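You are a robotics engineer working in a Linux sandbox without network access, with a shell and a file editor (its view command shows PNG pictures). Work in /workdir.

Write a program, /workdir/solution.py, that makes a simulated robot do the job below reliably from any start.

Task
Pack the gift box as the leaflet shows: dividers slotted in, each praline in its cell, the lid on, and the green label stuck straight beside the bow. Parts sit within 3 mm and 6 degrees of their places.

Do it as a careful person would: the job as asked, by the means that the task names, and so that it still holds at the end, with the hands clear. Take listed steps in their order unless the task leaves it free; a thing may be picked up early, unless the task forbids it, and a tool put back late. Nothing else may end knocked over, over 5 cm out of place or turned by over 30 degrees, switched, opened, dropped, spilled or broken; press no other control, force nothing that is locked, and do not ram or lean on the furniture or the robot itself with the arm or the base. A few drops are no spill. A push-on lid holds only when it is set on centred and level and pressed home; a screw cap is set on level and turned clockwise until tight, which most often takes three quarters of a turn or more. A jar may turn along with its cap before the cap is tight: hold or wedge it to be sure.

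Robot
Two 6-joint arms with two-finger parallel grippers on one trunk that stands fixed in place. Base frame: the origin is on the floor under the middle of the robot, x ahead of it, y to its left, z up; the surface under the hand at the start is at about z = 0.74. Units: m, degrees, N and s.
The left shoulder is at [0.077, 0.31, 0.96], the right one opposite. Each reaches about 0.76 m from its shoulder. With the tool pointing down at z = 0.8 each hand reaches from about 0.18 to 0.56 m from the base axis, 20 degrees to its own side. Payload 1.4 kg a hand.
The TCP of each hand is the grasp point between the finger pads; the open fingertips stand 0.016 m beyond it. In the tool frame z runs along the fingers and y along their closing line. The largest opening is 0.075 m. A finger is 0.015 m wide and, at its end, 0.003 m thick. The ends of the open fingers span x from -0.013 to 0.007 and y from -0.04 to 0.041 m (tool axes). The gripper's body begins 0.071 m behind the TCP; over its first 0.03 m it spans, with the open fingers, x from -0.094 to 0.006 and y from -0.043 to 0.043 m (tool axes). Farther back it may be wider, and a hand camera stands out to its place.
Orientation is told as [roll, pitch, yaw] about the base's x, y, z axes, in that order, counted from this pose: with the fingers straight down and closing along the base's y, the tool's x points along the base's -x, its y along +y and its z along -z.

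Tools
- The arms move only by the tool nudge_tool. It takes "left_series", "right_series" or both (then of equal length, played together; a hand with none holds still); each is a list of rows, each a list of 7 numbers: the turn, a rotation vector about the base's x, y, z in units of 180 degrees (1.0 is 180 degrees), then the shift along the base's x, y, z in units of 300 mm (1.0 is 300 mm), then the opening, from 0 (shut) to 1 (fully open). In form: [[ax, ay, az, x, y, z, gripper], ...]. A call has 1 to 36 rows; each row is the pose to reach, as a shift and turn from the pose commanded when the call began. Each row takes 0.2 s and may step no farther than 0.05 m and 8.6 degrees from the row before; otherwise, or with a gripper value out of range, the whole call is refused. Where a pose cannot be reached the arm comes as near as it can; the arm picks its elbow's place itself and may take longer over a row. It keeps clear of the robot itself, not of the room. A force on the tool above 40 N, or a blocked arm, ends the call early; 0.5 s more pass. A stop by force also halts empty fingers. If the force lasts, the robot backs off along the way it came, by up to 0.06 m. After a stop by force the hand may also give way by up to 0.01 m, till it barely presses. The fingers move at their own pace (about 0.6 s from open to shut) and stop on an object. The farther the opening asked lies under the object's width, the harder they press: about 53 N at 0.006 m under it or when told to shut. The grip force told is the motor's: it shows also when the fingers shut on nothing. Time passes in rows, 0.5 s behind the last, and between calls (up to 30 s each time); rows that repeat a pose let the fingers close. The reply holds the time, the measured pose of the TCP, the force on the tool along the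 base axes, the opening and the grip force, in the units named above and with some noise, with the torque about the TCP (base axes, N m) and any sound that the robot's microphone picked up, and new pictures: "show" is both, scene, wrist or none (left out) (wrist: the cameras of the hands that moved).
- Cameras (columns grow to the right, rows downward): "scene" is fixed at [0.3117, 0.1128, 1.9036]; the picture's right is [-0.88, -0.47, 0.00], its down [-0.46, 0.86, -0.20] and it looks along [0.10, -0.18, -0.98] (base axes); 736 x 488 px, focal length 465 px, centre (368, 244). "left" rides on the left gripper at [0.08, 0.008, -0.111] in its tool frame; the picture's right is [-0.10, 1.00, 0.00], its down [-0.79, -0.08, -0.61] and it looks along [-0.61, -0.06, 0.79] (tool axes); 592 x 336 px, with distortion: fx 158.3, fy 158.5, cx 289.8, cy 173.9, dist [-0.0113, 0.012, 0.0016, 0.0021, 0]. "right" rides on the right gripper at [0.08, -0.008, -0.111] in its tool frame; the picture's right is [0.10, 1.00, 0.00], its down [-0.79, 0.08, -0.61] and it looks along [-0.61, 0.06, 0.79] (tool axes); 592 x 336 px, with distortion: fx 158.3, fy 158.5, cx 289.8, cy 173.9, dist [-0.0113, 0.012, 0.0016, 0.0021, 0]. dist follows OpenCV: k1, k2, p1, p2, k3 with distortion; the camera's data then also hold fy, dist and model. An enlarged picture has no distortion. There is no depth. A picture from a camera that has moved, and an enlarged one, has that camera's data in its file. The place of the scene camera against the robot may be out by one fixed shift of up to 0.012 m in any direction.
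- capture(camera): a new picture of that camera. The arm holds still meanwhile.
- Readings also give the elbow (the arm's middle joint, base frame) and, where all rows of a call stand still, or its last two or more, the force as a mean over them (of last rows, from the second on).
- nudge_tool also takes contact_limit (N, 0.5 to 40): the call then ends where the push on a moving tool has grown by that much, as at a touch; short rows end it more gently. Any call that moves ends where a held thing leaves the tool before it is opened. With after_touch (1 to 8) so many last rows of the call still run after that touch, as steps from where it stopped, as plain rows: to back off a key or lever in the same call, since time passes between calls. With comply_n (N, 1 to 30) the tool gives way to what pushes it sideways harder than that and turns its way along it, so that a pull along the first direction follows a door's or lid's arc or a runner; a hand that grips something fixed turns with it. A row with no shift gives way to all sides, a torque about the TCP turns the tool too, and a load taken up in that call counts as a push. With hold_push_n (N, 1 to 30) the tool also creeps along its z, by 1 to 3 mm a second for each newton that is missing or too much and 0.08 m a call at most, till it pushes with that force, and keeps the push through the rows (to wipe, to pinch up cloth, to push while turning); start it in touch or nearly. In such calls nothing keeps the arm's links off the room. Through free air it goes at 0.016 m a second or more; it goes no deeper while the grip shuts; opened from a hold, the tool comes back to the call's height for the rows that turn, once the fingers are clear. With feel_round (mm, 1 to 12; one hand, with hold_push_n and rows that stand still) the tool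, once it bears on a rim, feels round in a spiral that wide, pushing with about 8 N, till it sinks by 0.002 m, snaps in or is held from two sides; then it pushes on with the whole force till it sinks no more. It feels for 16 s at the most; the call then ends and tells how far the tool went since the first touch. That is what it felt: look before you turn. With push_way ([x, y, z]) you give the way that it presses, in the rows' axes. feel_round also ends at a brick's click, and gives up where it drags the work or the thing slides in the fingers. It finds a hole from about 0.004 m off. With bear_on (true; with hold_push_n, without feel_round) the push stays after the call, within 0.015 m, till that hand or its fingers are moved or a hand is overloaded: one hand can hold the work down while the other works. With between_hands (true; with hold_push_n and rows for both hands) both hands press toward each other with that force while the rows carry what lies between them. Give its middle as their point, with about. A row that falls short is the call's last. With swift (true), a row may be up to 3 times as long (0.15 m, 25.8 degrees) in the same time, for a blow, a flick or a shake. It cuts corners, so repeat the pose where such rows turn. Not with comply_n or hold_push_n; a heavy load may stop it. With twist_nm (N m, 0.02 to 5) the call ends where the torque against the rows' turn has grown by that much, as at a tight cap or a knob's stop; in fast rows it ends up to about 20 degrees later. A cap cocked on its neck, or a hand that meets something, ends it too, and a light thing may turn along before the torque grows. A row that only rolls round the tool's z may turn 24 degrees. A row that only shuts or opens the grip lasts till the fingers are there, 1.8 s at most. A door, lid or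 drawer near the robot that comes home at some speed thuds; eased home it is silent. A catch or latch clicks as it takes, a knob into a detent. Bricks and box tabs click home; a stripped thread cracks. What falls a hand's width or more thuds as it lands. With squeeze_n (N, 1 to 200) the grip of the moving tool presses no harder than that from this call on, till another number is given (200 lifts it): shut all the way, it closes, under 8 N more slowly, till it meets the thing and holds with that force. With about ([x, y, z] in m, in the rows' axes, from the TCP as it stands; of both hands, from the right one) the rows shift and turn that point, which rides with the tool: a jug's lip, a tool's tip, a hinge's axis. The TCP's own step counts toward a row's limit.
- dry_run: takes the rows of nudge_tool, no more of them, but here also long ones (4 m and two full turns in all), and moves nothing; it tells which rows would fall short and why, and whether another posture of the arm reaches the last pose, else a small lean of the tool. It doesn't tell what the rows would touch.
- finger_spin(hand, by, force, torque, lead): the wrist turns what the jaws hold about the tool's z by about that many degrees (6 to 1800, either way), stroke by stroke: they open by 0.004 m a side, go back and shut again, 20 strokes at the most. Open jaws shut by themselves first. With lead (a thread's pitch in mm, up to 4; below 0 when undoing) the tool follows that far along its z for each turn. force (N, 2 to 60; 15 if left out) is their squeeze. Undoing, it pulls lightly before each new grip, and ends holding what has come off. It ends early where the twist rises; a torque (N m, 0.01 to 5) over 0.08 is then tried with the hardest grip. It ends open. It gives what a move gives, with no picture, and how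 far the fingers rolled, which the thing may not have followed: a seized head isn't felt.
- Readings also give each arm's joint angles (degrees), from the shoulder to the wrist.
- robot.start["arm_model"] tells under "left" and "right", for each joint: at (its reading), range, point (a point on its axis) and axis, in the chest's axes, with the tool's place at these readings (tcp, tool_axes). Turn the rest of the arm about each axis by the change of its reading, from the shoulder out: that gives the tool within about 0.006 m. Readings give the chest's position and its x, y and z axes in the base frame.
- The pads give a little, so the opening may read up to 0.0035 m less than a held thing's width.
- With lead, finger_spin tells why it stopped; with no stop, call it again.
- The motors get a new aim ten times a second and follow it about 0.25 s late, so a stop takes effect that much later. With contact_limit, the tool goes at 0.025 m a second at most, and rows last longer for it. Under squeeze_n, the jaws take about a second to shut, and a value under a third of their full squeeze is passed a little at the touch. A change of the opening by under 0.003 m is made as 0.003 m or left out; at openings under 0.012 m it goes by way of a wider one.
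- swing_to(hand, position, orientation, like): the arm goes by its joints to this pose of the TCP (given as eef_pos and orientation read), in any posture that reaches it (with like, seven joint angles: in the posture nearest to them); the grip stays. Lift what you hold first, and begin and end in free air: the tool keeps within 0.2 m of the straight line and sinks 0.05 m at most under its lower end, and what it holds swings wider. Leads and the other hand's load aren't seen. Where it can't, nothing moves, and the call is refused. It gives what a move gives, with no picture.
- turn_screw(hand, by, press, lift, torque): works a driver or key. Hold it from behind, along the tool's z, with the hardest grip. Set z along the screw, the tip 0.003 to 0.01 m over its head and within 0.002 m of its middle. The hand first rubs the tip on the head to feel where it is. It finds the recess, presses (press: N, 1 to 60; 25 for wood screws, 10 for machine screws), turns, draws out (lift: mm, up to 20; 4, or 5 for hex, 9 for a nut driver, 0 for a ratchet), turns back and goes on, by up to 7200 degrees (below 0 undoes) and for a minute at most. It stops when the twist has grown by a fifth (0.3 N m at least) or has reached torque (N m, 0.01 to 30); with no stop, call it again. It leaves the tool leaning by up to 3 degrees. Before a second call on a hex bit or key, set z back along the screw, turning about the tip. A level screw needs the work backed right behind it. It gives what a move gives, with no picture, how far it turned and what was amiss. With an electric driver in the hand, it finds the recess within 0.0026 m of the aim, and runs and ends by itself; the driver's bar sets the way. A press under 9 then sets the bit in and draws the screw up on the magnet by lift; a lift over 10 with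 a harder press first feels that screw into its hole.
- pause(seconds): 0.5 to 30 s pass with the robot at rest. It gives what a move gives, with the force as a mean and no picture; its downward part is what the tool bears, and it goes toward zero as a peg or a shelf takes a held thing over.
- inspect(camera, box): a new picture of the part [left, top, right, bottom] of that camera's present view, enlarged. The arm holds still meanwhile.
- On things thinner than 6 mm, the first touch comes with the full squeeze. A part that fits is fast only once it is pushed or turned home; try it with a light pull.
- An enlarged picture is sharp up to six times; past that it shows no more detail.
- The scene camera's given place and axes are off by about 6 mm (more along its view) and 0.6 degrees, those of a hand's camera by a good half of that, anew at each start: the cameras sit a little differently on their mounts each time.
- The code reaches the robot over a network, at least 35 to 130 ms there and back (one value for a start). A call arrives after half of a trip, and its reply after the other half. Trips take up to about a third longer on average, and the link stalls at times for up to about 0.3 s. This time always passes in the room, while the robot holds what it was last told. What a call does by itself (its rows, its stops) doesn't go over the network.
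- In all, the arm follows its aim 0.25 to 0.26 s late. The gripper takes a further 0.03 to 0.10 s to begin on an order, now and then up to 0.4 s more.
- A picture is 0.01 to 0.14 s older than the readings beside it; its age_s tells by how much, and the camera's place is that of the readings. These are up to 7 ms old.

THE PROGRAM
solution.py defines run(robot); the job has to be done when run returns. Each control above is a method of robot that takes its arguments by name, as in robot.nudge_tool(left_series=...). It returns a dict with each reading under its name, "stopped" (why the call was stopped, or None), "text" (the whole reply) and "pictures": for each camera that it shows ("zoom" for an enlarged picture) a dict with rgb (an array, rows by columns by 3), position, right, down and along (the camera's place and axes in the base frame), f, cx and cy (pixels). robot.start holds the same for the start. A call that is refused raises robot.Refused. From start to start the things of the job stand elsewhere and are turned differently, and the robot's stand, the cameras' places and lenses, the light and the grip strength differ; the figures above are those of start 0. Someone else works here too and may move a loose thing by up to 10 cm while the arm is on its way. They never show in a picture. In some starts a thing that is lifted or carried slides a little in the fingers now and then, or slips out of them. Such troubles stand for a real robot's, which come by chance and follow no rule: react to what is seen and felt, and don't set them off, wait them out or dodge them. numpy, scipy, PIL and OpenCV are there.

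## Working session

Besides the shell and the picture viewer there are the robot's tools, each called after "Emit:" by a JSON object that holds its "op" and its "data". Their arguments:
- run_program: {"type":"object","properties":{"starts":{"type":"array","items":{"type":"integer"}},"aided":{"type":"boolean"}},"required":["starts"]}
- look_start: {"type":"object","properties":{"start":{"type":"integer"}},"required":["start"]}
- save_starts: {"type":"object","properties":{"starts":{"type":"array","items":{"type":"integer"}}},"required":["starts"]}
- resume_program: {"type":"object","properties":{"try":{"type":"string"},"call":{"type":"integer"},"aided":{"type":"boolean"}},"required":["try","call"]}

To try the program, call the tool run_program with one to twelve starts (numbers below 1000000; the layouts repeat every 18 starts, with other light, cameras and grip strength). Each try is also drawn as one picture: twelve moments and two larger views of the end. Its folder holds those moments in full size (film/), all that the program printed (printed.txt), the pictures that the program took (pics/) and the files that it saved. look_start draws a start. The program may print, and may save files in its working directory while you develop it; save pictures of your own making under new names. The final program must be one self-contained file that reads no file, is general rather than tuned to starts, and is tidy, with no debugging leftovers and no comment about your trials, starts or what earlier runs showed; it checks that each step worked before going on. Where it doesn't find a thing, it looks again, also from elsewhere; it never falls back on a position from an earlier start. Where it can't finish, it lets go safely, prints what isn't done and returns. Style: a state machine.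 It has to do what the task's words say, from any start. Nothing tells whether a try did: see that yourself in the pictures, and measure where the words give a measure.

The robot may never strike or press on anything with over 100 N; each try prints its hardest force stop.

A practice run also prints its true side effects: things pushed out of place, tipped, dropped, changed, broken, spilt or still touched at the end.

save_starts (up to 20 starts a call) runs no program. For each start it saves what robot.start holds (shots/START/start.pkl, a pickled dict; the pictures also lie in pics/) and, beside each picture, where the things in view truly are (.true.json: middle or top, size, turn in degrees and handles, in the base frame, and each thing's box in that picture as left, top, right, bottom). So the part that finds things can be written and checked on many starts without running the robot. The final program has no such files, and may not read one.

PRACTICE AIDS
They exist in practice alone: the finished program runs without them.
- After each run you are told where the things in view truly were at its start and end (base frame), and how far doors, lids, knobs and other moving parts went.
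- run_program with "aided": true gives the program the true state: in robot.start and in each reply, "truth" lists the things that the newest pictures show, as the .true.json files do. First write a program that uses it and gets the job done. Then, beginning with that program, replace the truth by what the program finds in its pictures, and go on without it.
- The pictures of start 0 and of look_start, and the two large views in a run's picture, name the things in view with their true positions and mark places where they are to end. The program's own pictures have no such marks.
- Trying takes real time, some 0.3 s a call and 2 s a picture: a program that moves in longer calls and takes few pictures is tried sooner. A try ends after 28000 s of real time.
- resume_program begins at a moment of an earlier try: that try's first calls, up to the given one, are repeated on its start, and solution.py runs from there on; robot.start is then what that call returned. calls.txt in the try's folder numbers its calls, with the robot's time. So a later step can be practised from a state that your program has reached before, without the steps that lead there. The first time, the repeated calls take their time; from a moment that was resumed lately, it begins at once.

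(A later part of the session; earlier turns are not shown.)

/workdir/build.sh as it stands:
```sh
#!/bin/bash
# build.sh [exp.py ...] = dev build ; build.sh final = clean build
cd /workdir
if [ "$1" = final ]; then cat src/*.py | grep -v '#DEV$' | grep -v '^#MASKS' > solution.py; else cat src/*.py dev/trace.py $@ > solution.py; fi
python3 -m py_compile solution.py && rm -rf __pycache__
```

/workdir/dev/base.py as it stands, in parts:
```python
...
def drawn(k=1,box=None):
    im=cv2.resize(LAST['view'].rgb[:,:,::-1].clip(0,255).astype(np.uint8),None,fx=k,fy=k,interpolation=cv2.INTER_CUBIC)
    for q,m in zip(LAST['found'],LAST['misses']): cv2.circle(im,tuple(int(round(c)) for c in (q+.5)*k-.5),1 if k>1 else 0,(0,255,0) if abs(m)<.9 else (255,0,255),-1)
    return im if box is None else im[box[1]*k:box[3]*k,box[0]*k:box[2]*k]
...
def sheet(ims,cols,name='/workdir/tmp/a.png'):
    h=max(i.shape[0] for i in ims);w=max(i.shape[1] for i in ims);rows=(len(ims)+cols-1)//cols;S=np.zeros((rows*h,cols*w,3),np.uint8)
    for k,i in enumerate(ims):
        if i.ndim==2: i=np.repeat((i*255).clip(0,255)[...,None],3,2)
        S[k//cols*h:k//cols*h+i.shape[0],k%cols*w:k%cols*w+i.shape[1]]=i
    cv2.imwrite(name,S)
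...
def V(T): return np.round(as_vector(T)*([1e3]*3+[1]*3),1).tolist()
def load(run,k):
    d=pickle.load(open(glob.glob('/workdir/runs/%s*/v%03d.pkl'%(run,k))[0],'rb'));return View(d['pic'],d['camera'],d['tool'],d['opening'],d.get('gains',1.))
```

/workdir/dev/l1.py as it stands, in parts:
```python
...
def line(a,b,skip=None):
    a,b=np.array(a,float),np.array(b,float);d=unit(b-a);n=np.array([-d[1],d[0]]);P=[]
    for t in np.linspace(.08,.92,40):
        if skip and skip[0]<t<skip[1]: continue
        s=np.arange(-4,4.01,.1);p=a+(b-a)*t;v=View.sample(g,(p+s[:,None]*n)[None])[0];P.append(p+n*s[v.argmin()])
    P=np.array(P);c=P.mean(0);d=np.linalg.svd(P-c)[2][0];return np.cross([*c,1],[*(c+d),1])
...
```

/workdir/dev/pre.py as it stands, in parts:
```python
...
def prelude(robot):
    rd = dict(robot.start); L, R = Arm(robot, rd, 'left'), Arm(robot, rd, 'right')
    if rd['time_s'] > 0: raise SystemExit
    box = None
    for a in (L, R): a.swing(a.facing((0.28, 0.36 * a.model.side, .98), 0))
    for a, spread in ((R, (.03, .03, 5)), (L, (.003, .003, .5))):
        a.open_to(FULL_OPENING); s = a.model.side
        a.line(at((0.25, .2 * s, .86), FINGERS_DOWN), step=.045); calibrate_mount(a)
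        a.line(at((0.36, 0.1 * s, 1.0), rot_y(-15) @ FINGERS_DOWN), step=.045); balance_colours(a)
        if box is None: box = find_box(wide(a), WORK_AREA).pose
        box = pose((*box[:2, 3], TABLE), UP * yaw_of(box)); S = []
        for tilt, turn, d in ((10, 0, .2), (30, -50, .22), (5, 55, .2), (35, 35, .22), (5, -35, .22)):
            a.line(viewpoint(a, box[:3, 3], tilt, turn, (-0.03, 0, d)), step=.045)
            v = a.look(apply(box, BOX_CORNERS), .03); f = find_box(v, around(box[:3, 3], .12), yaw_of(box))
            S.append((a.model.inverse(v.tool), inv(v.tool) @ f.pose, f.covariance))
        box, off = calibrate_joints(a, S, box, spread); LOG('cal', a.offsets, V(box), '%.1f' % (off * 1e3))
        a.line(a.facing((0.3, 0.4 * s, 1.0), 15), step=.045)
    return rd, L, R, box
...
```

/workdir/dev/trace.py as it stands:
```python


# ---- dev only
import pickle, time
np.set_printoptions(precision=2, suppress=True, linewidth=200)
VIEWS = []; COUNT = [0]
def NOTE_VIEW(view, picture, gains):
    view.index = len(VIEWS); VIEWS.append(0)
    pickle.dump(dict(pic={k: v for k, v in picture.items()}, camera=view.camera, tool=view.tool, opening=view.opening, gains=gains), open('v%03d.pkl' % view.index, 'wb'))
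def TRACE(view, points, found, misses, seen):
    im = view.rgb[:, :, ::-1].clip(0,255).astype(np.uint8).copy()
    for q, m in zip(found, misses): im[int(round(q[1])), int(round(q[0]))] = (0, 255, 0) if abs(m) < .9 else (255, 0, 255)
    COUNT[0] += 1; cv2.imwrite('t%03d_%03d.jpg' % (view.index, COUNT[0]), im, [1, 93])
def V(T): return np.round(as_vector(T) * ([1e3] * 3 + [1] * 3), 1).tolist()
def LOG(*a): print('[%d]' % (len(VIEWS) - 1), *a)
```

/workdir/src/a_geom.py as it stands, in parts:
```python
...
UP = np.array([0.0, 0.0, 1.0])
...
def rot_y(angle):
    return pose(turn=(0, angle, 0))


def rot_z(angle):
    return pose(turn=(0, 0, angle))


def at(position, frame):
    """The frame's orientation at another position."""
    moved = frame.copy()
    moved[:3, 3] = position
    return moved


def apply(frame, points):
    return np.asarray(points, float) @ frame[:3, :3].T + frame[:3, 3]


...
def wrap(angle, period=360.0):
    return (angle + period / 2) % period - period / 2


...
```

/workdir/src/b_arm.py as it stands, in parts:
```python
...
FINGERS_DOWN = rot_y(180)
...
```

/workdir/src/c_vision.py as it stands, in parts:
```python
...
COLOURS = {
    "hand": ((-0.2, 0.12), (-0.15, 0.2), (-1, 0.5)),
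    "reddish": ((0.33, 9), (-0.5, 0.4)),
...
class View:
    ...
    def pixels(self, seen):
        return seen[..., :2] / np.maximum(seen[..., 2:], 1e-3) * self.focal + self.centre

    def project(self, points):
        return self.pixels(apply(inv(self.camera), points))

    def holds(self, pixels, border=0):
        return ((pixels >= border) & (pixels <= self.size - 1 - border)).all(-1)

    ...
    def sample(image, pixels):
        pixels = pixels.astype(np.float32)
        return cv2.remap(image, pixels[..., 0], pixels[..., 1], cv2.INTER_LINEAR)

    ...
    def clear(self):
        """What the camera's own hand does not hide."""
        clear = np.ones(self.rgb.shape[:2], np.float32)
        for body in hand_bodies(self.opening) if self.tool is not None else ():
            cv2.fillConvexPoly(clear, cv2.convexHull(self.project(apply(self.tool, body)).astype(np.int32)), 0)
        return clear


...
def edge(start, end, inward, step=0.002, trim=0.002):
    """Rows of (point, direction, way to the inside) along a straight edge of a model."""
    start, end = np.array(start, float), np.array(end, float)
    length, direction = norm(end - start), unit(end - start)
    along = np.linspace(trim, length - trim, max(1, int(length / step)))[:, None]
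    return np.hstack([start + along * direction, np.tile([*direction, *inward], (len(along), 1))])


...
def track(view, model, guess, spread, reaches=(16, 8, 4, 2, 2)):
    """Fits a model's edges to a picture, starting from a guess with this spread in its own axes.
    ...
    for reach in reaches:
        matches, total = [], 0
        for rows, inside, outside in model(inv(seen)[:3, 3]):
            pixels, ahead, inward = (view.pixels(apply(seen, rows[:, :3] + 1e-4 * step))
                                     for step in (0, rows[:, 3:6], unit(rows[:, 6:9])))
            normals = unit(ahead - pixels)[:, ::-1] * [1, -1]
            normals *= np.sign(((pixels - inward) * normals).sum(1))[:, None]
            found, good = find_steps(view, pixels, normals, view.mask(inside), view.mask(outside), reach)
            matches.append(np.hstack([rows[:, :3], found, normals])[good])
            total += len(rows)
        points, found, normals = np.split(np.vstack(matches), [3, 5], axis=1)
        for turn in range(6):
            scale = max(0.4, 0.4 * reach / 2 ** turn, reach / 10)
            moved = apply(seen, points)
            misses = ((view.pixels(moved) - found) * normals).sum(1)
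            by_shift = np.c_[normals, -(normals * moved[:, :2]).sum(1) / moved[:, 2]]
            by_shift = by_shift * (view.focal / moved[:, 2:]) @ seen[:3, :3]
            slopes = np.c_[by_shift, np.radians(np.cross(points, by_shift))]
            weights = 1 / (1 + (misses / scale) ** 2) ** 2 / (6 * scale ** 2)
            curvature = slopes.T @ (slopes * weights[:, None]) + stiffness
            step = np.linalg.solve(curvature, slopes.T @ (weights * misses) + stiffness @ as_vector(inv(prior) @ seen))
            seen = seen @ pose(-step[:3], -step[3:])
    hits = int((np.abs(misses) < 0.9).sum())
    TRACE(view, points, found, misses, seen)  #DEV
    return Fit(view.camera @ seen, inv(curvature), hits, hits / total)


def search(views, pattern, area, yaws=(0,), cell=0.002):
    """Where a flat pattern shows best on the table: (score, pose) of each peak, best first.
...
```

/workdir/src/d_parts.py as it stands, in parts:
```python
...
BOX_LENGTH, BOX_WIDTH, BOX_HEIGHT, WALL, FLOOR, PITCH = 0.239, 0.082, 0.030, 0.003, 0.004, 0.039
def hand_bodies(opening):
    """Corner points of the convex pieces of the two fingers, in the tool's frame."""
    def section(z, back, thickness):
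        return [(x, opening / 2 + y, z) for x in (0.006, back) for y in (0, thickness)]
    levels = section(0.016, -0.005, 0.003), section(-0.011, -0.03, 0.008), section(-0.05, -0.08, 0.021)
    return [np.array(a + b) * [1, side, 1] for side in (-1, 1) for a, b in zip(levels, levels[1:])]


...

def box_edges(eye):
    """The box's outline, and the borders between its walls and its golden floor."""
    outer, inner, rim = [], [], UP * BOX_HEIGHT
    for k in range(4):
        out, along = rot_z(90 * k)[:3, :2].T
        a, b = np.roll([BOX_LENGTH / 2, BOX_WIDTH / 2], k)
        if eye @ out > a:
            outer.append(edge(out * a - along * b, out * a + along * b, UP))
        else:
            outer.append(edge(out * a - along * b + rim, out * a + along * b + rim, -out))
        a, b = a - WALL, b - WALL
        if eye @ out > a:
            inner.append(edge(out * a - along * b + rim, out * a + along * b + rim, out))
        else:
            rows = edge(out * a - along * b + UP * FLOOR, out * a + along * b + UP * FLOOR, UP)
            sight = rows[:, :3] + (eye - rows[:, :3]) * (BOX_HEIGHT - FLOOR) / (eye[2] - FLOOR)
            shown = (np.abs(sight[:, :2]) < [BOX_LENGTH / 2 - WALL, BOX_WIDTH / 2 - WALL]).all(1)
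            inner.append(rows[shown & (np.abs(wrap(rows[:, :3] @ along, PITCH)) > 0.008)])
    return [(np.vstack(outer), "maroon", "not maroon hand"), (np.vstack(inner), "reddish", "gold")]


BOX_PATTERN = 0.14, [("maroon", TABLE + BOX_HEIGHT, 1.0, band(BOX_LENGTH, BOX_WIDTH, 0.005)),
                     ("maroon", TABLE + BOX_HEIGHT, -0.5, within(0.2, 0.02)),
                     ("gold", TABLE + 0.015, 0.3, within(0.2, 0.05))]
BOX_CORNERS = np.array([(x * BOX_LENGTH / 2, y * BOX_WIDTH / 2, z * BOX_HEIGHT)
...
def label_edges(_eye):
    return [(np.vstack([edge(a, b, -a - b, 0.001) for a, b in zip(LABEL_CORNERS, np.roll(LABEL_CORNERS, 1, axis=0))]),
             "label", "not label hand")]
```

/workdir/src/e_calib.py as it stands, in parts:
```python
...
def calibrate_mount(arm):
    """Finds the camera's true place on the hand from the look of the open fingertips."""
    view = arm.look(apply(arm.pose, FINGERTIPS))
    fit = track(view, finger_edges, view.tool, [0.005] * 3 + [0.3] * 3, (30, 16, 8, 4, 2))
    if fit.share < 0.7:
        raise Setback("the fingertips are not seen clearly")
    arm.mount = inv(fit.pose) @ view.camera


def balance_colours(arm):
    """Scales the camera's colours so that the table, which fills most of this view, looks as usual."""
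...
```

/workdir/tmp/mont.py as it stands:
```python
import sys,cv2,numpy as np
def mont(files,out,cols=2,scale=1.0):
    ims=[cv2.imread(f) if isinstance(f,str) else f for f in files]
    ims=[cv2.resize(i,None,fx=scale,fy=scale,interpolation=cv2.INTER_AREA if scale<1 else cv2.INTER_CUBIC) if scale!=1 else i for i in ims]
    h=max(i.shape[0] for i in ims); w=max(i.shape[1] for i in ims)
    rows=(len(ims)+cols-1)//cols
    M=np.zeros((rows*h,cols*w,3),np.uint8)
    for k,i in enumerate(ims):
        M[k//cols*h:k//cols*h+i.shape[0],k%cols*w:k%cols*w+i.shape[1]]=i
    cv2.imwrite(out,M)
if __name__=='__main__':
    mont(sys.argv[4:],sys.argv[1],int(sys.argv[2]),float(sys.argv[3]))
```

Emit:
{"op": "run_program", "data": {"starts": [8]}}

```text
start 8: the program crashed; ended at 54 s after 22 calls; force stops 0; side effects: none; picture: runs/013_start8/film.png
truly, at the start (base frame, m): praline box middle [0.39, -0.141, 0.756], turned 58.0 degrees; long divider middle [0.587, -0.408, 0.752], turned -60.0 degrees; short divider middle [0.464, -0.364, 0.752], turned 30.0 degrees; short divider middle [0.49, -0.407, 0.752], turned 30.0 degrees; short divider middle [0.515, -0.45, 0.752], turned 30.0 degrees; short divider middle [0.54, -0.493, 0.752], turned 30.0 degrees; short divider middle [0.566, -0.536, 0.752], turned 30.0 degrees; dark dome praline middle [0.488, 0.151, 0.756], turned -90.0 degrees; dark dome praline middle [0.478, 0.096, 0.756], turned -87.0 degrees; white nut praline middle [0.666, 0.287, 0.749], turned 34.0 degrees; white nut praline middle [0.72, 0.213, 0.749], turned 92.0 degrees; square milk praline middle [0.466, 0.283, 0.755], turned -40.0 degrees; square milk praline middle [0.41, 0.111, 0.75], turned -170.0 degrees;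 pink fluted praline middle [0.577, 0.156, 0.756], turned 22.0 degrees; pink fluted praline middle [0.545, 0.094, 0.756], turned -90.0 degrees; green pistachio praline middle [0.692, 0.114, 0.75], turned 154.0 degrees
truly, at the end (base frame, m): praline box middle [0.39, -0.141, 0.756], turned 58.0 degrees; long divider middle [0.587, -0.408, 0.752], turned -60.0 degrees; short divider middle [0.464, -0.364, 0.752], turned 30.0 degrees; short divider middle [0.49, -0.407, 0.752], turned 30.0 degrees; short divider middle [0.515, -0.45, 0.752], turned 30.0 degrees; short divider middle [0.54, -0.493, 0.752], turned 30.0 degrees; short divider middle [0.566, -0.536, 0.752], turned 30.0 degrees; dark dome praline middle [0.488, 0.151, 0.756], turned -90.0 degrees; dark dome praline middle [0.478, 0.096, 0.756], turned -87.0 degrees; white nut praline middle [0.666, 0.287, 0.749], turned 34.0 degrees; white nut praline middle [0.72, 0.213, 0.749], turned 92.0 degrees; square milk praline middle [0.466, 0.283, 0.755], turned -40.0 degrees; square milk praline middle [0.41, 0.111, 0.75], turned -170.0 degrees; pink fluted praline middle [0.577, 0.156, 0.756], turned 22.0 degrees; pink fluted praline middle [0.545, 0.094, 0.756], turned -90.0 degrees; green pistachio praline middle [0.692, 0.114, 0.75], turned 154.0 degrees
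1.13/0.77 1.00/0.69 1.19/0.88 0.76/0.87 0.98/0.64 1.13/0.82 [7] cal [0.01 0.96 0.14 0.33 1.16 0.23] [389.4, -138.7, 740.0, 0.0, 0.0, 57.5] 8.0
Traceback (most recent call last):
  File "solution.py", line 712, in run
    rd, L, R, box = prelude(robot); SC.append(View(robot.start['pictures']['scene']))
                    ~~~~~~~^^^^^^^
  File "solution.py", line 680, in prelude
    a.line(at((0.25, .2 * s, .86), FINGERS_DOWN), step=.045); calibrate_mount(a)
                                                              ~~~~~~~~~~~~~~~^^^
  File "solution.py", line 607, in calibrate_mount
    raise Setback("the fingertips are not seen clearly")
<run_path>.Setback: the fingertips are not seen clearly
```

```bash
cd /workdir && python3 tmp/mont.py tmp/a.png 3 1 runs/013_start8/t00[034678]*.jpg
```

```text
(no output)
```

View /workdir/tmp/a.png

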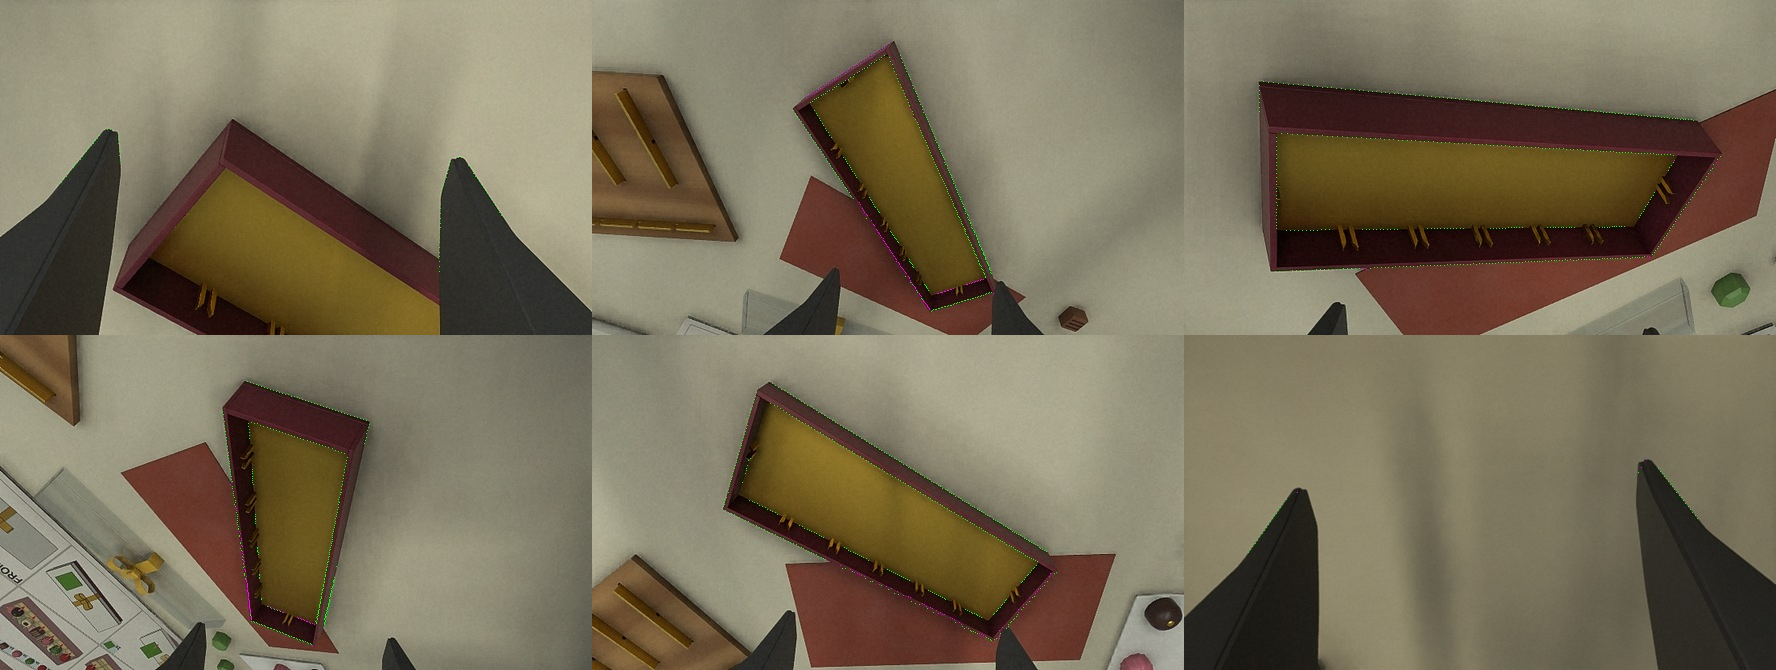

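```bash
cd /workdir && python3 - <<'E'
p='/workdir/src/c_vision.py';s=open(p).read()
s=s.replace('"hand": ((-0.2, 0.12), (-0.15, 0.2), (-1, 0.5)),','"hand": ((-0.25, 0.25), (-0.5, 0.3), (-1, 0.55)),')
s=s.replace('''    "gold":''','''    "lining": ((0.74, 9), (-0.3, 0.4), (-1, 0.3)),
    "gold":''')
s=s.replace('''            cv2.fillConvexPoly(clear, cv2.convexHull(self.project(apply(self.tool, body)).astype(np.int32)), 0)
        return clear''','''            cv2.fillConvexPoly(clear, cv2.convexHull(self.project(apply(self.tool, body)).astype(np.int32)), 0)
        return cv2.erode(clear, np.ones((9, 9)))''')
s=s.replace('''            matches.append(np.hstack([rows[:, :3], found, normals])[good])
            total += len(rows)''','''            shown = view.holds(pixels, 4) & (view.sample(view.clear, pixels[None])[0] > 0.5)
            matches.append(np.hstack([rows[:, :3], found, normals])[good & shown])
            total += shown.sum()''')
s=s.replace("hits / total)","hits / max(total, 20))")
open(p,'w').write(s)
p='/workdir/src/d_parts.py';s=open(p).read()
s=s.replace('''    levels = section(0.016, -0.005, 0.003), section(-0.011, -0.03, 0.008), section(-0.05, -0.08, 0.021)
''','''    levels = (section(0.016, -0.005, 0.003), section(-0.009, -0.029, 0.008), section(-0.03, -0.052, 0.017),
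              section(-0.068, -0.094, 0.027))
''')
a=s.index("def box_edges");b=s.index("BOX_PATTERN")
s=s[:a]+'''def box_edges(eye):
    """The box's outline, the inner edge of its rim and the borders of its golden floor."""
    outer, rims, floor, rim = [], [], [], UP * BOX_HEIGHT
    for k in range(4):
        out, along = rot_z(90 * k)[:3, :2].T

        def side(a, b, height, inward):
            return edge(out * a - along * b + height, out * a + along * b + height, inward)
        a, b = np.roll([BOX_LENGTH / 2, BOX_WIDTH / 2], k)
        outer.append(side(a, b, 0, UP) if eye @ out > a else side(a, b, rim, -out))
        a, b = a - WALL, b - WALL
        if eye @ out > a:
            floor.append(side(a, b, rim, out))
        elif eye @ out < a - 0.15 * eye[2]:
            rims.append(side(a, b, rim, -UP))
            rows = side(a, b, UP * FLOOR, UP)
            sight = rows[:, :3] + (eye - rows[:, :3]) * (BOX_HEIGHT - FLOOR) / (eye[2] - FLOOR)
            shown = (np.abs(sight[:, :2]) < [BOX_LENGTH / 2 - WALL, BOX_WIDTH / 2 - WALL]).all(1)
            floor.append(rows[shown & (np.abs(wrap(rows[:, :3] @ along, PITCH)) > 0.008)])
    return [(np.vstack(rows), inside, outside) for rows, inside, outside in (
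        (outer, "reddish", "not reddish"), (rims, "lining", "not lining"), (floor, "reddish", "gold")) if rows]


'''+s[b:]
s=s.replace('"not label hand"','"not label"')
open(p,'w').write(s)
p='/workdir/src/e_calib.py';s=open(p).read()
s=s.replace('''    fit = track(view, finger_edges, view.tool,''','''    tool, view.tool = view.tool, None
    fit = track(view, finger_edges, tool,''')
open(p,'w').write(s)
p='/workdir/dev/pre.py';s=open(p).read()
s=s.replace('''        a.line(at((0.25, .2 * s, .86), FINGERS_DOWN), step=.045); calibrate_mount(a)
''','').replace("balance_colours(a)\n","balance_colours(a)\n        a.line(at((0.25, .2 * s, .86), FINGERS_DOWN), step=.045); calibrate_mount(a); a.line(at((0.36, 0.1 * s, 1.0), rot_y(-15) @ FINGERS_DOWN), step=.045)\n")
open(p,'w').write(s)
E
cat > dev/c7.py <<'E'
exec(open('/workdir/dev/base.py').read())
ims=[]
for r,ks in (('013',range(3,8)),('011_start27',range(12,17)),('011_start20',range(4,9))):
    for k in ks:
        v=load(r,k);g=search([v],BOX_PATTERN,(.35,.55,-.25,-.05),np.arange(0,180,4),.003)[0][1];f=track(v,box_edges,g,[.015]*3+[4]*3,(24,12,6,3,2));print(r,k,'%.2f'%f.share,V(f.pose),np.sqrt(np.diag(f.covariance))*([1e3]*3+[1]*3))
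        im=drawn();im[v.clear<.5]//=2;im[v.clear<.5,0]+=80;ims.append(im)
sheet(ims[:9],3)
E
python3 dev/c7.py
```

```text
013 3 0.78 [390.5, -134.0, 741.4, 1.3, -1.8, 57.8] [0.14 0.12 0.29 0.19 0.13 0.06]
013 4 0.72 [390.9, -132.9, 742.8, 0.9, -1.8, 58.5] [0.12 0.18 0.21 0.08 0.08 0.07]
013 5 0.61 [390.2, -134.0, 741.1, 1.5, -1.3, 57.8] [0.12 0.19 0.43 0.4  0.2  0.07]
013 6 0.63 [390.1, -133.5, 743.4, 1.0, -1.6, 58.4] [0.28 0.14 0.27 0.17 0.08 0.06]
013 7 0.76 [390.8, -133.0, 741.3, 1.0, -1.7, 57.7] [0.08 0.11 0.22 0.13 0.16 0.07]
011_start27 12 0.54 [468.1, -147.7, 754.4, -4.1, 3.6, 93.6] [0.25 0.42 0.61 0.3  0.22 0.13]
011_start27 13 0.53 [462.0, -148.7, 751.6, -3.0, 3.7, 93.8] [1.73 0.36 0.72 0.35 0.41 0.18]
011_start27 14 0.57 [477.0, -141.7, 755.7, -4.0, 2.4, 94.2] [0.18 0.15 0.24 0.13 0.22 0.11]
011_start27 15 0.57 [475.0, -145.0, 759.4, -4.1, 3.1, 93.6] [0.17 0.28 0.37 0.12 0.14 0.1 ]
011_start27 16 0.53 [462.1, -150.5, 751.1, -3.1, 3.9, 93.8] [0.27 0.26 0.66 0.33 0.27 0.1 ]
011_start20 4 0.62 [484.8, -161.3, 740.2, 1.0, 2.8, 80.0] [0.12 0.1  0.22 0.16 0.19 0.07]
011_start20 5 0.70 [487.9, -157.5, 730.2, 1.7, 2.2, 80.2] [0.18 0.18 0.21 0.11 0.19 0.14]
011_start20 6 0.49 [483.8, -163.9, 739.1, 0.7, 3.6, 80.2] [1.41 0.32 1.6  0.82 0.61 0.09]
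011_start20 7 0.70 [484.7, -164.9, 729.7, 1.1, 2.5, 80.2] [1.06 0.4  0.61 0.2  0.38 0.23]
011_start20 8 0.69 [480.5, -160.0, 736.3, 1.3, 2.8, 80.1] [0.11 0.08 0.19 0.11 0.19 0.07]
```

View /workdir/tmp/a.png

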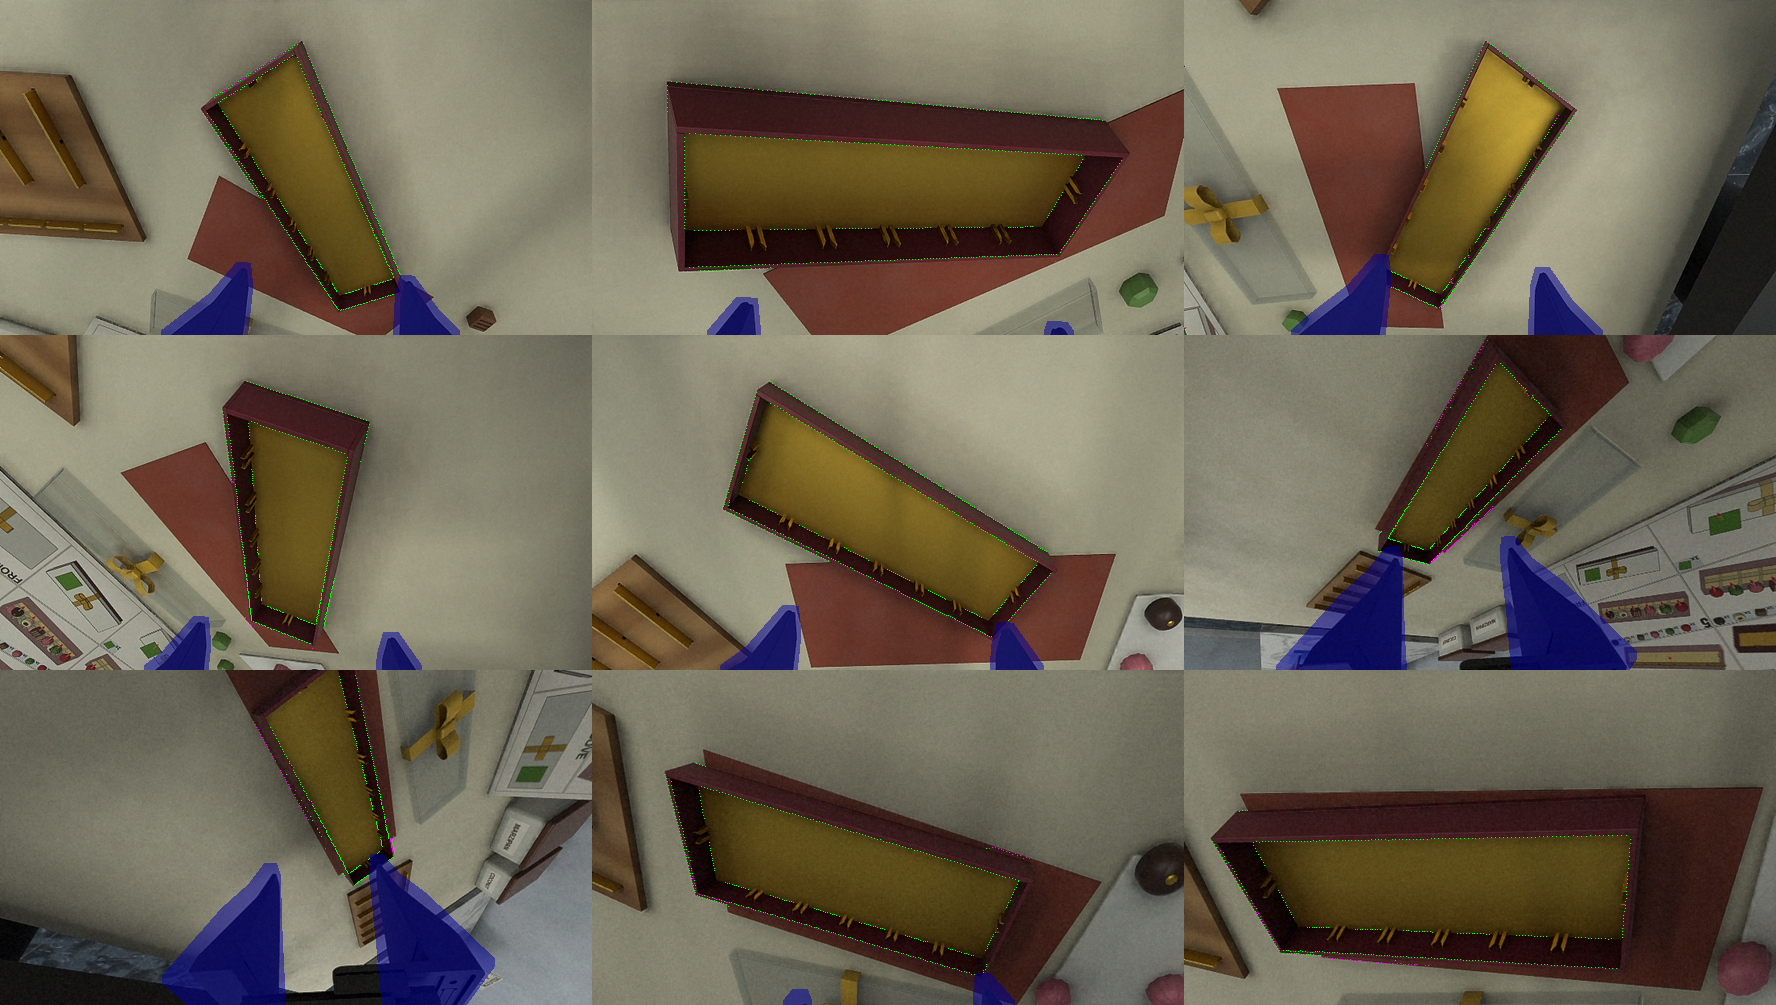

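```bash
cd /workdir && ./build.sh dev/pre.py dev/e6.py && echo ok
```

```text
ok
```

Emit:
{"op": "run_program", "data": {"starts": [8]}}

```text
start 8: the program ran to its end; ended at 128 s after 62 calls; force stops 0; side effects: gb label is still touched; picture: runs/014_start8/film.png
truly, at the start (base frame, m): praline box middle [0.39, -0.141, 0.756], turned 58.0 degrees; long divider middle [0.587, -0.408, 0.752], turned -60.0 degrees; short divider middle [0.464, -0.364, 0.752], turned 30.0 degrees; short divider middle [0.49, -0.407, 0.752], turned 30.0 degrees; short divider middle [0.515, -0.45, 0.752], turned 30.0 degrees; short divider middle [0.54, -0.493, 0.752], turned 30.0 degrees; short divider middle [0.566, -0.536, 0.752], turned 30.0 degrees; dark dome praline middle [0.488, 0.151, 0.756], turned -90.0 degrees; dark dome praline middle [0.478, 0.096, 0.756], turned -87.0 degrees; white nut praline middle [0.666, 0.287, 0.749], turned 34.0 degrees; white nut praline middle [0.72, 0.213, 0.749], turned 92.0 degrees; square milk praline middle [0.466, 0.283, 0.755], turned -40.0 degrees; square milk praline middle [0.41, 0.111, 0.75], turned -170.0 degrees; pink fluted praline middle [0.577, 0.156, 0.756], turned 22.0 degrees; pink fluted praline middle [0.545, 0.094, 0.756], turned -90.0 degrees; green pistachio praline middle [0.692, 0.114, 0.75], turned 154.0 degrees
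truly, at the end (base frame, m): praline box middle [0.39, -0.141, 0.756], turned 58.0 degrees; long divider middle [0.587, -0.408, 0.752], turned -60.0 degrees; short divider middle [0.464, -0.364, 0.752], turned 30.0 degrees; short divider middle [0.49, -0.407, 0.752], turned 30.0 degrees; short divider middle [0.515, -0.45, 0.752], turned 30.0 degrees; short divider middle [0.54, -0.493, 0.752], turned 30.0 degrees; short divider middle [0.566, -0.536, 0.752], turned 30.0 degrees; dark dome praline middle [0.488, 0.151, 0.756], turned -90.0 degrees; dark dome praline middle [0.478, 0.096, 0.756], turned -87.0 degrees; white nut praline middle [0.666, 0.287, 0.749], turned 34.0 degrees; white nut praline middle [0.72, 0.213, 0.749], turned 92.0 degrees; square milk praline middle [0.466, 0.283, 0.755], turned -40.0 degrees; square milk praline middle [0.41, 0.111, 0.75], turned -170.0 degrees; pink fluted praline middle [0.577, 0.156, 0.756], turned 22.0 degrees; pink fluted praline middle [0.545, 0.094, 0.756], turned -90.0 degrees; green pistachio praline middle [0.692, 0.114, 0.75], turned 154.0 degrees
1.14/0.73 0.99/0.79 1.21/0.72 0.75/0.61 0.95/0.63 1.13/0.76 [7] cal [ 0.    0.87  0.27  0.39  1.2  -0.03] [388.9, -138.9, 740.0, 0.0, 0.0, 57.8] 8.3
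0.97/0.70 0.99/0.68 1.02/0.74 1.03/0.72 0.83/0.67 [14] cal [ 0.14  1.32  0.73  1.25 -0.71  2.87] [389.4, -141.5, 740.0, 0.0, 0.0, 57.7] 2.9
[17] label 1.00 [549.2, 419.7, 816.1, -0.6, 0.4, -7.6]
[18] label 0.90 [547.3, 420.3, 816.2, -0.4, 0.5, -7.7]
[18] [-33.08  54.91 130.92 -80.16  50.3   79.84]
[19] label 0.53 [546.6, 414.6, 817.8, -0.2, 0.2, -7.8]
[19] time_s: 120.7
left_eef_pos: [0.5087, 0.4294, 0.824]
left_orientation: [-81.1, -5.4, 82.7]
left_ft_force: [-0.4, -0.4, -0.4]
left_mean force: [-0.55, 0.21, 0.13]
left_torque: [-0.01, -0.06, -0.04]
left_opening: 0.0002
left_finger_force: 48.1
left_joint angles: [-33.3, 53.5, 0.0, 130.3, -82.3, 50.8, 77.2]
left_elbow: [0.2541, 0.4279, 1.1169]
right_eef_pos: [0.3012, -0.4039, 0.9982]
right_orientation
[19] [0.1, 0.0, -0.7]
[19] [-0.3, -0.3, -1.3]
[19] [0.0, 0.7, 0.0]
```

```bash
cd /workdir; ls; ls runs/014_start8 | head -80; cat runs/014_start8/calls.txt | tail -30; cat dev/e6.py; cat dev/pre.py
```

```text
build.sh
dev
pics
runs
shots
solution.py
src
start0
tmp
calls.txt
ck.pkl
ck2.pkl
film
film.png
lab.pkl
pics
printed.txt
s0.png
s1.png
s2.png
s3.png
s4.png
solution.py
t001_001.jpg
t002_002.jpg
t003_003.jpg
t004_004.jpg
t005_005.jpg
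t006_006.jpg
t007_007.jpg
t009_008.jpg
t010_009.jpg
t011_010.jpg
t012_011.jpg
t013_012.jpg
t014_013.jpg
t017_014.jpg
t018_015.jpg
t019_016.jpg
v000.pkl
v001.pkl
v002.pkl
v003.pkl
v004.pkl
v005.pkl
v006.pkl
v007.pkl
v008.pkl
v009.pkl
v010.pkl
v011.pkl
v012.pkl
v013.pkl
v014.pkl
v015.pkl
v016.pkl
v017.pkl
v018.pkl
v019.pkl
v020.pkl
w4.png
33 83.3 s nudge_tool
34 83.3 s inspect
35 89.6 s nudge_tool
36 89.6 s inspect
37 96.8 s nudge_tool
38 98.8 s nudge_tool
39 98.9 s inspect
40 102.3 s nudge_tool
41 102.3 s inspect
42 104.4 s nudge_tool
43 104.4 s inspect
44 108.7 s nudge_tool
45 109.8 s nudge_tool
46 111.4 s nudge_tool
47 111.5 s inspect
48 112.9 s nudge_tool
49 114.3 s nudge_tool
50 116.8 s nudge_tool
51 118.4 s nudge_tool
52 118.5 s inspect
53 119.6 s pause
54 120.7 s nudge_tool
55 120.8 s inspect
56 122.6 s nudge_tool
57 122.7 s inspect
58 125.3 s nudge_tool
59 125.3 s inspect
60 128.0 s nudge_tool
61 128.0 s inspect
62 128.1 s inspect

def pinch(label, depth, pitch, roll=90):
    P = apply(label, (-LABEL_LENGTH / 2 + depth, 0, 0))
    tool = rot_z(yaw_of(label)) @ rot_y(-(90 - pitch)) @ rot_z(roll) @ FINGERS_DOWN
    return at(P - tool[:3, 2] * .016, tool)
def run(robot):
    rd, L, R, box = prelude(robot); SC.append(View(robot.start['pictures']['scene']))
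    L.line(at((.42, .34, 1.0), rot_y(-15) @ FINGERS_DOWN), step=.045)
    v = wide(L); sc, lab = search([v], LABEL_PATTERN, (.35, .7, .2, .55), np.arange(-60, 61, 5))[0]; lab = shift(z=DISPENSER_TOP - TABLE) @ lab
    for tilt, d in ((15, .08), (35, .05)):
        L.line(viewpoint(L, lab[:3, 3], tilt, 0, (0.02, 0, d)), step=.045); v = L.look(apply(lab, LABEL_CORNERS), .025)
        f = track(v, label_edges, lab, [.01] * 3 + [1, 1, 5], (40, 20, 10, 4, 2)); LOG('label %.2f' % f.share, V(f.pose)); lab = f.pose
    lab = pose(lab[:3, 3], UP * yaw_of(lab))
    G = pinch(lab, .012, 12, 90); LOG(L.model.inverse(G))
    L.line(shift(z=.06) @ G @ shift(z=-.04), step=.03); L.open_to(.03); L.line(G @ shift(z=-.03))
    v = L.look(apply(lab, LABEL_CORNERS), .025); f = track(v, label_edges, lab, [.004] * 3 + [.7, .7, 1], (20, 10, 4, 2)); LOG('label %.2f' % f.share, V(f.pose))
    L.settle(G @ shift(z=-.03)); L.line(G, step=.005); L.settle(G); scene(robot, 's0', lab[:3, 3])
    dump(robot, 'ck.pkl', L, R); pickle.dump((lab, G), open('lab.pkl', 'wb')); robot.pause(seconds=.5)
    L.open_to(0); LOG(rd['text'][:400]); scene(robot, 's1', lab[:3, 3])
    L.line(shift(z=.012) @ G, step=.003); LOG(rd['left_ft_force']); scene(robot, 's2', lab[:3, 3])
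    L.line(shift(z=.03) @ G, step=.003); LOG(rd['left_ft_force']); scene(robot, 's3', lab[:3, 3])
    L.line(shift(z=.06) @ G, step=.005); LOG(rd['left_ft_force']); scene(robot, 's4', lab[:3, 3] + UP * .04); shot(L, 'w4', apply(L.pose, (0, 0, .03)))
    dump(robot, 'ck2.pkl', L, R)

def viewpoint(arm, target, tilt, turn, in_tool):
    for extra in range(0, 60, 3):
        tool = arm.facing(target, tilt + extra, turn)
        tool = at(target - tool[:3, :3] @ in_tool, tool)
        if arm.model.margin(tool) > 15 and (apply(tool, (0.09, 0, -0.12)) > [.2, 9, .89]).any(): return tool
def find_box(view, area, yaw=0):
    score, guess = search([view], BOX_PATTERN, area, np.arange(-90, 90, 4) + yaw, 0.003)[0]
    fit = track(view, box_edges, guess, [0.015] * 3 + [4] * 3, (24, 12, 6, 3, 2))
    print('%.2f/%.2f' % (score, fit.share), end=' ')
    return fit
def wide(a): return a.look(apply(a.pose, [(x, y, .26) for x in (.12, -.14) for y in (-.27, .27)]), 0)
def prelude(robot):
    rd = dict(robot.start); L, R = Arm(robot, rd, 'left'), Arm(robot, rd, 'right')
    if rd['time_s'] > 0: raise SystemExit
    box = None
    for a in (L, R): a.swing(a.facing((0.28, 0.36 * a.model.side, .98), 0))
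    for a, spread in ((R, (.03, .03, 5)), (L, (.003, .003, .5))):
        a.open_to(FULL_OPENING); s = a.model.side
        a.line(at((0.36, 0.1 * s, 1.0), rot_y(-15) @ FINGERS_DOWN), step=.045); balance_colours(a)
        a.line(at((0.25, .2 * s, .86), FINGERS_DOWN), step=.045); calibrate_mount(a); a.line(at((0.36, 0.1 * s, 1.0), rot_y(-15) @ FINGERS_DOWN), step=.045)
        if box is None: box = find_box(wide(a), WORK_AREA).pose
        box = pose((*box[:2, 3], TABLE), UP * yaw_of(box)); S = []
        for tilt, turn, d in ((10, 0, .2), (30, -50, .22), (5, 55, .2), (35, 35, .22), (5, -35, .22)):
            a.line(viewpoint(a, box[:3, 3], tilt, turn, (-0.03, 0, d)), step=.045)
            v = a.look(apply(box, BOX_CORNERS), .03); f = find_box(v, around(box[:3, 3], .12), yaw_of(box))
            S.append((a.model.inverse(v.tool), inv(v.tool) @ f.pose, f.covariance))
        box, off = calibrate_joints(a, S, box, spread); LOG('cal', a.offsets, V(box), '%.1f' % (off * 1e3))
        a.line(a.facing((0.3, 0.4 * s, 1.0), 15), step=.045)
    return rd, L, R, box
def dump(robot, name, *arms):
    pickle.dump([{k: v for k, v in a.__dict__.items() if k not in ('robot', 'readings', 'stated', 'model')} | dict(shoulder=a.model.shoulder) for a in arms], open(name, 'wb'))
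def restore(robot, path):
    rd = dict(robot.start); out = []
    for d in pickle.load(open(path, 'rb')):
        a = Arm.__new__(Arm); sh = d.pop('shoulder'); a.__dict__.update(d); a.robot, a.readings = robot, rd; s = 1 if a.name == 'left' else -1
        a.stated = Kinematics(s); a.model = Kinematics(s, sh - a.stated.shoulder); out.append(a)
    return (rd, *out)
def scene(robot, name, P, w=61):
    v = SC[0]; u = v.project(P); u = np.clip(u, [w, w * .663], v.size - [w, w * .663])
    p = robot.inspect(camera='scene', box=[int(x) for x in (u[0] - w, u[1] - w * .663, u[0] + w, u[1] + w * .663)])['pictures']['zoom']
    cv2.imwrite(name + '.png', p['rgb'][:, :, ::-1])
def shot(a, name, P, r=.05):
    v = a.look([P], r); cv2.imwrite(name + '.png', v.rgb[:, :, ::-1].clip(0, 255).astype(np.uint8)); return v
SC = []
```

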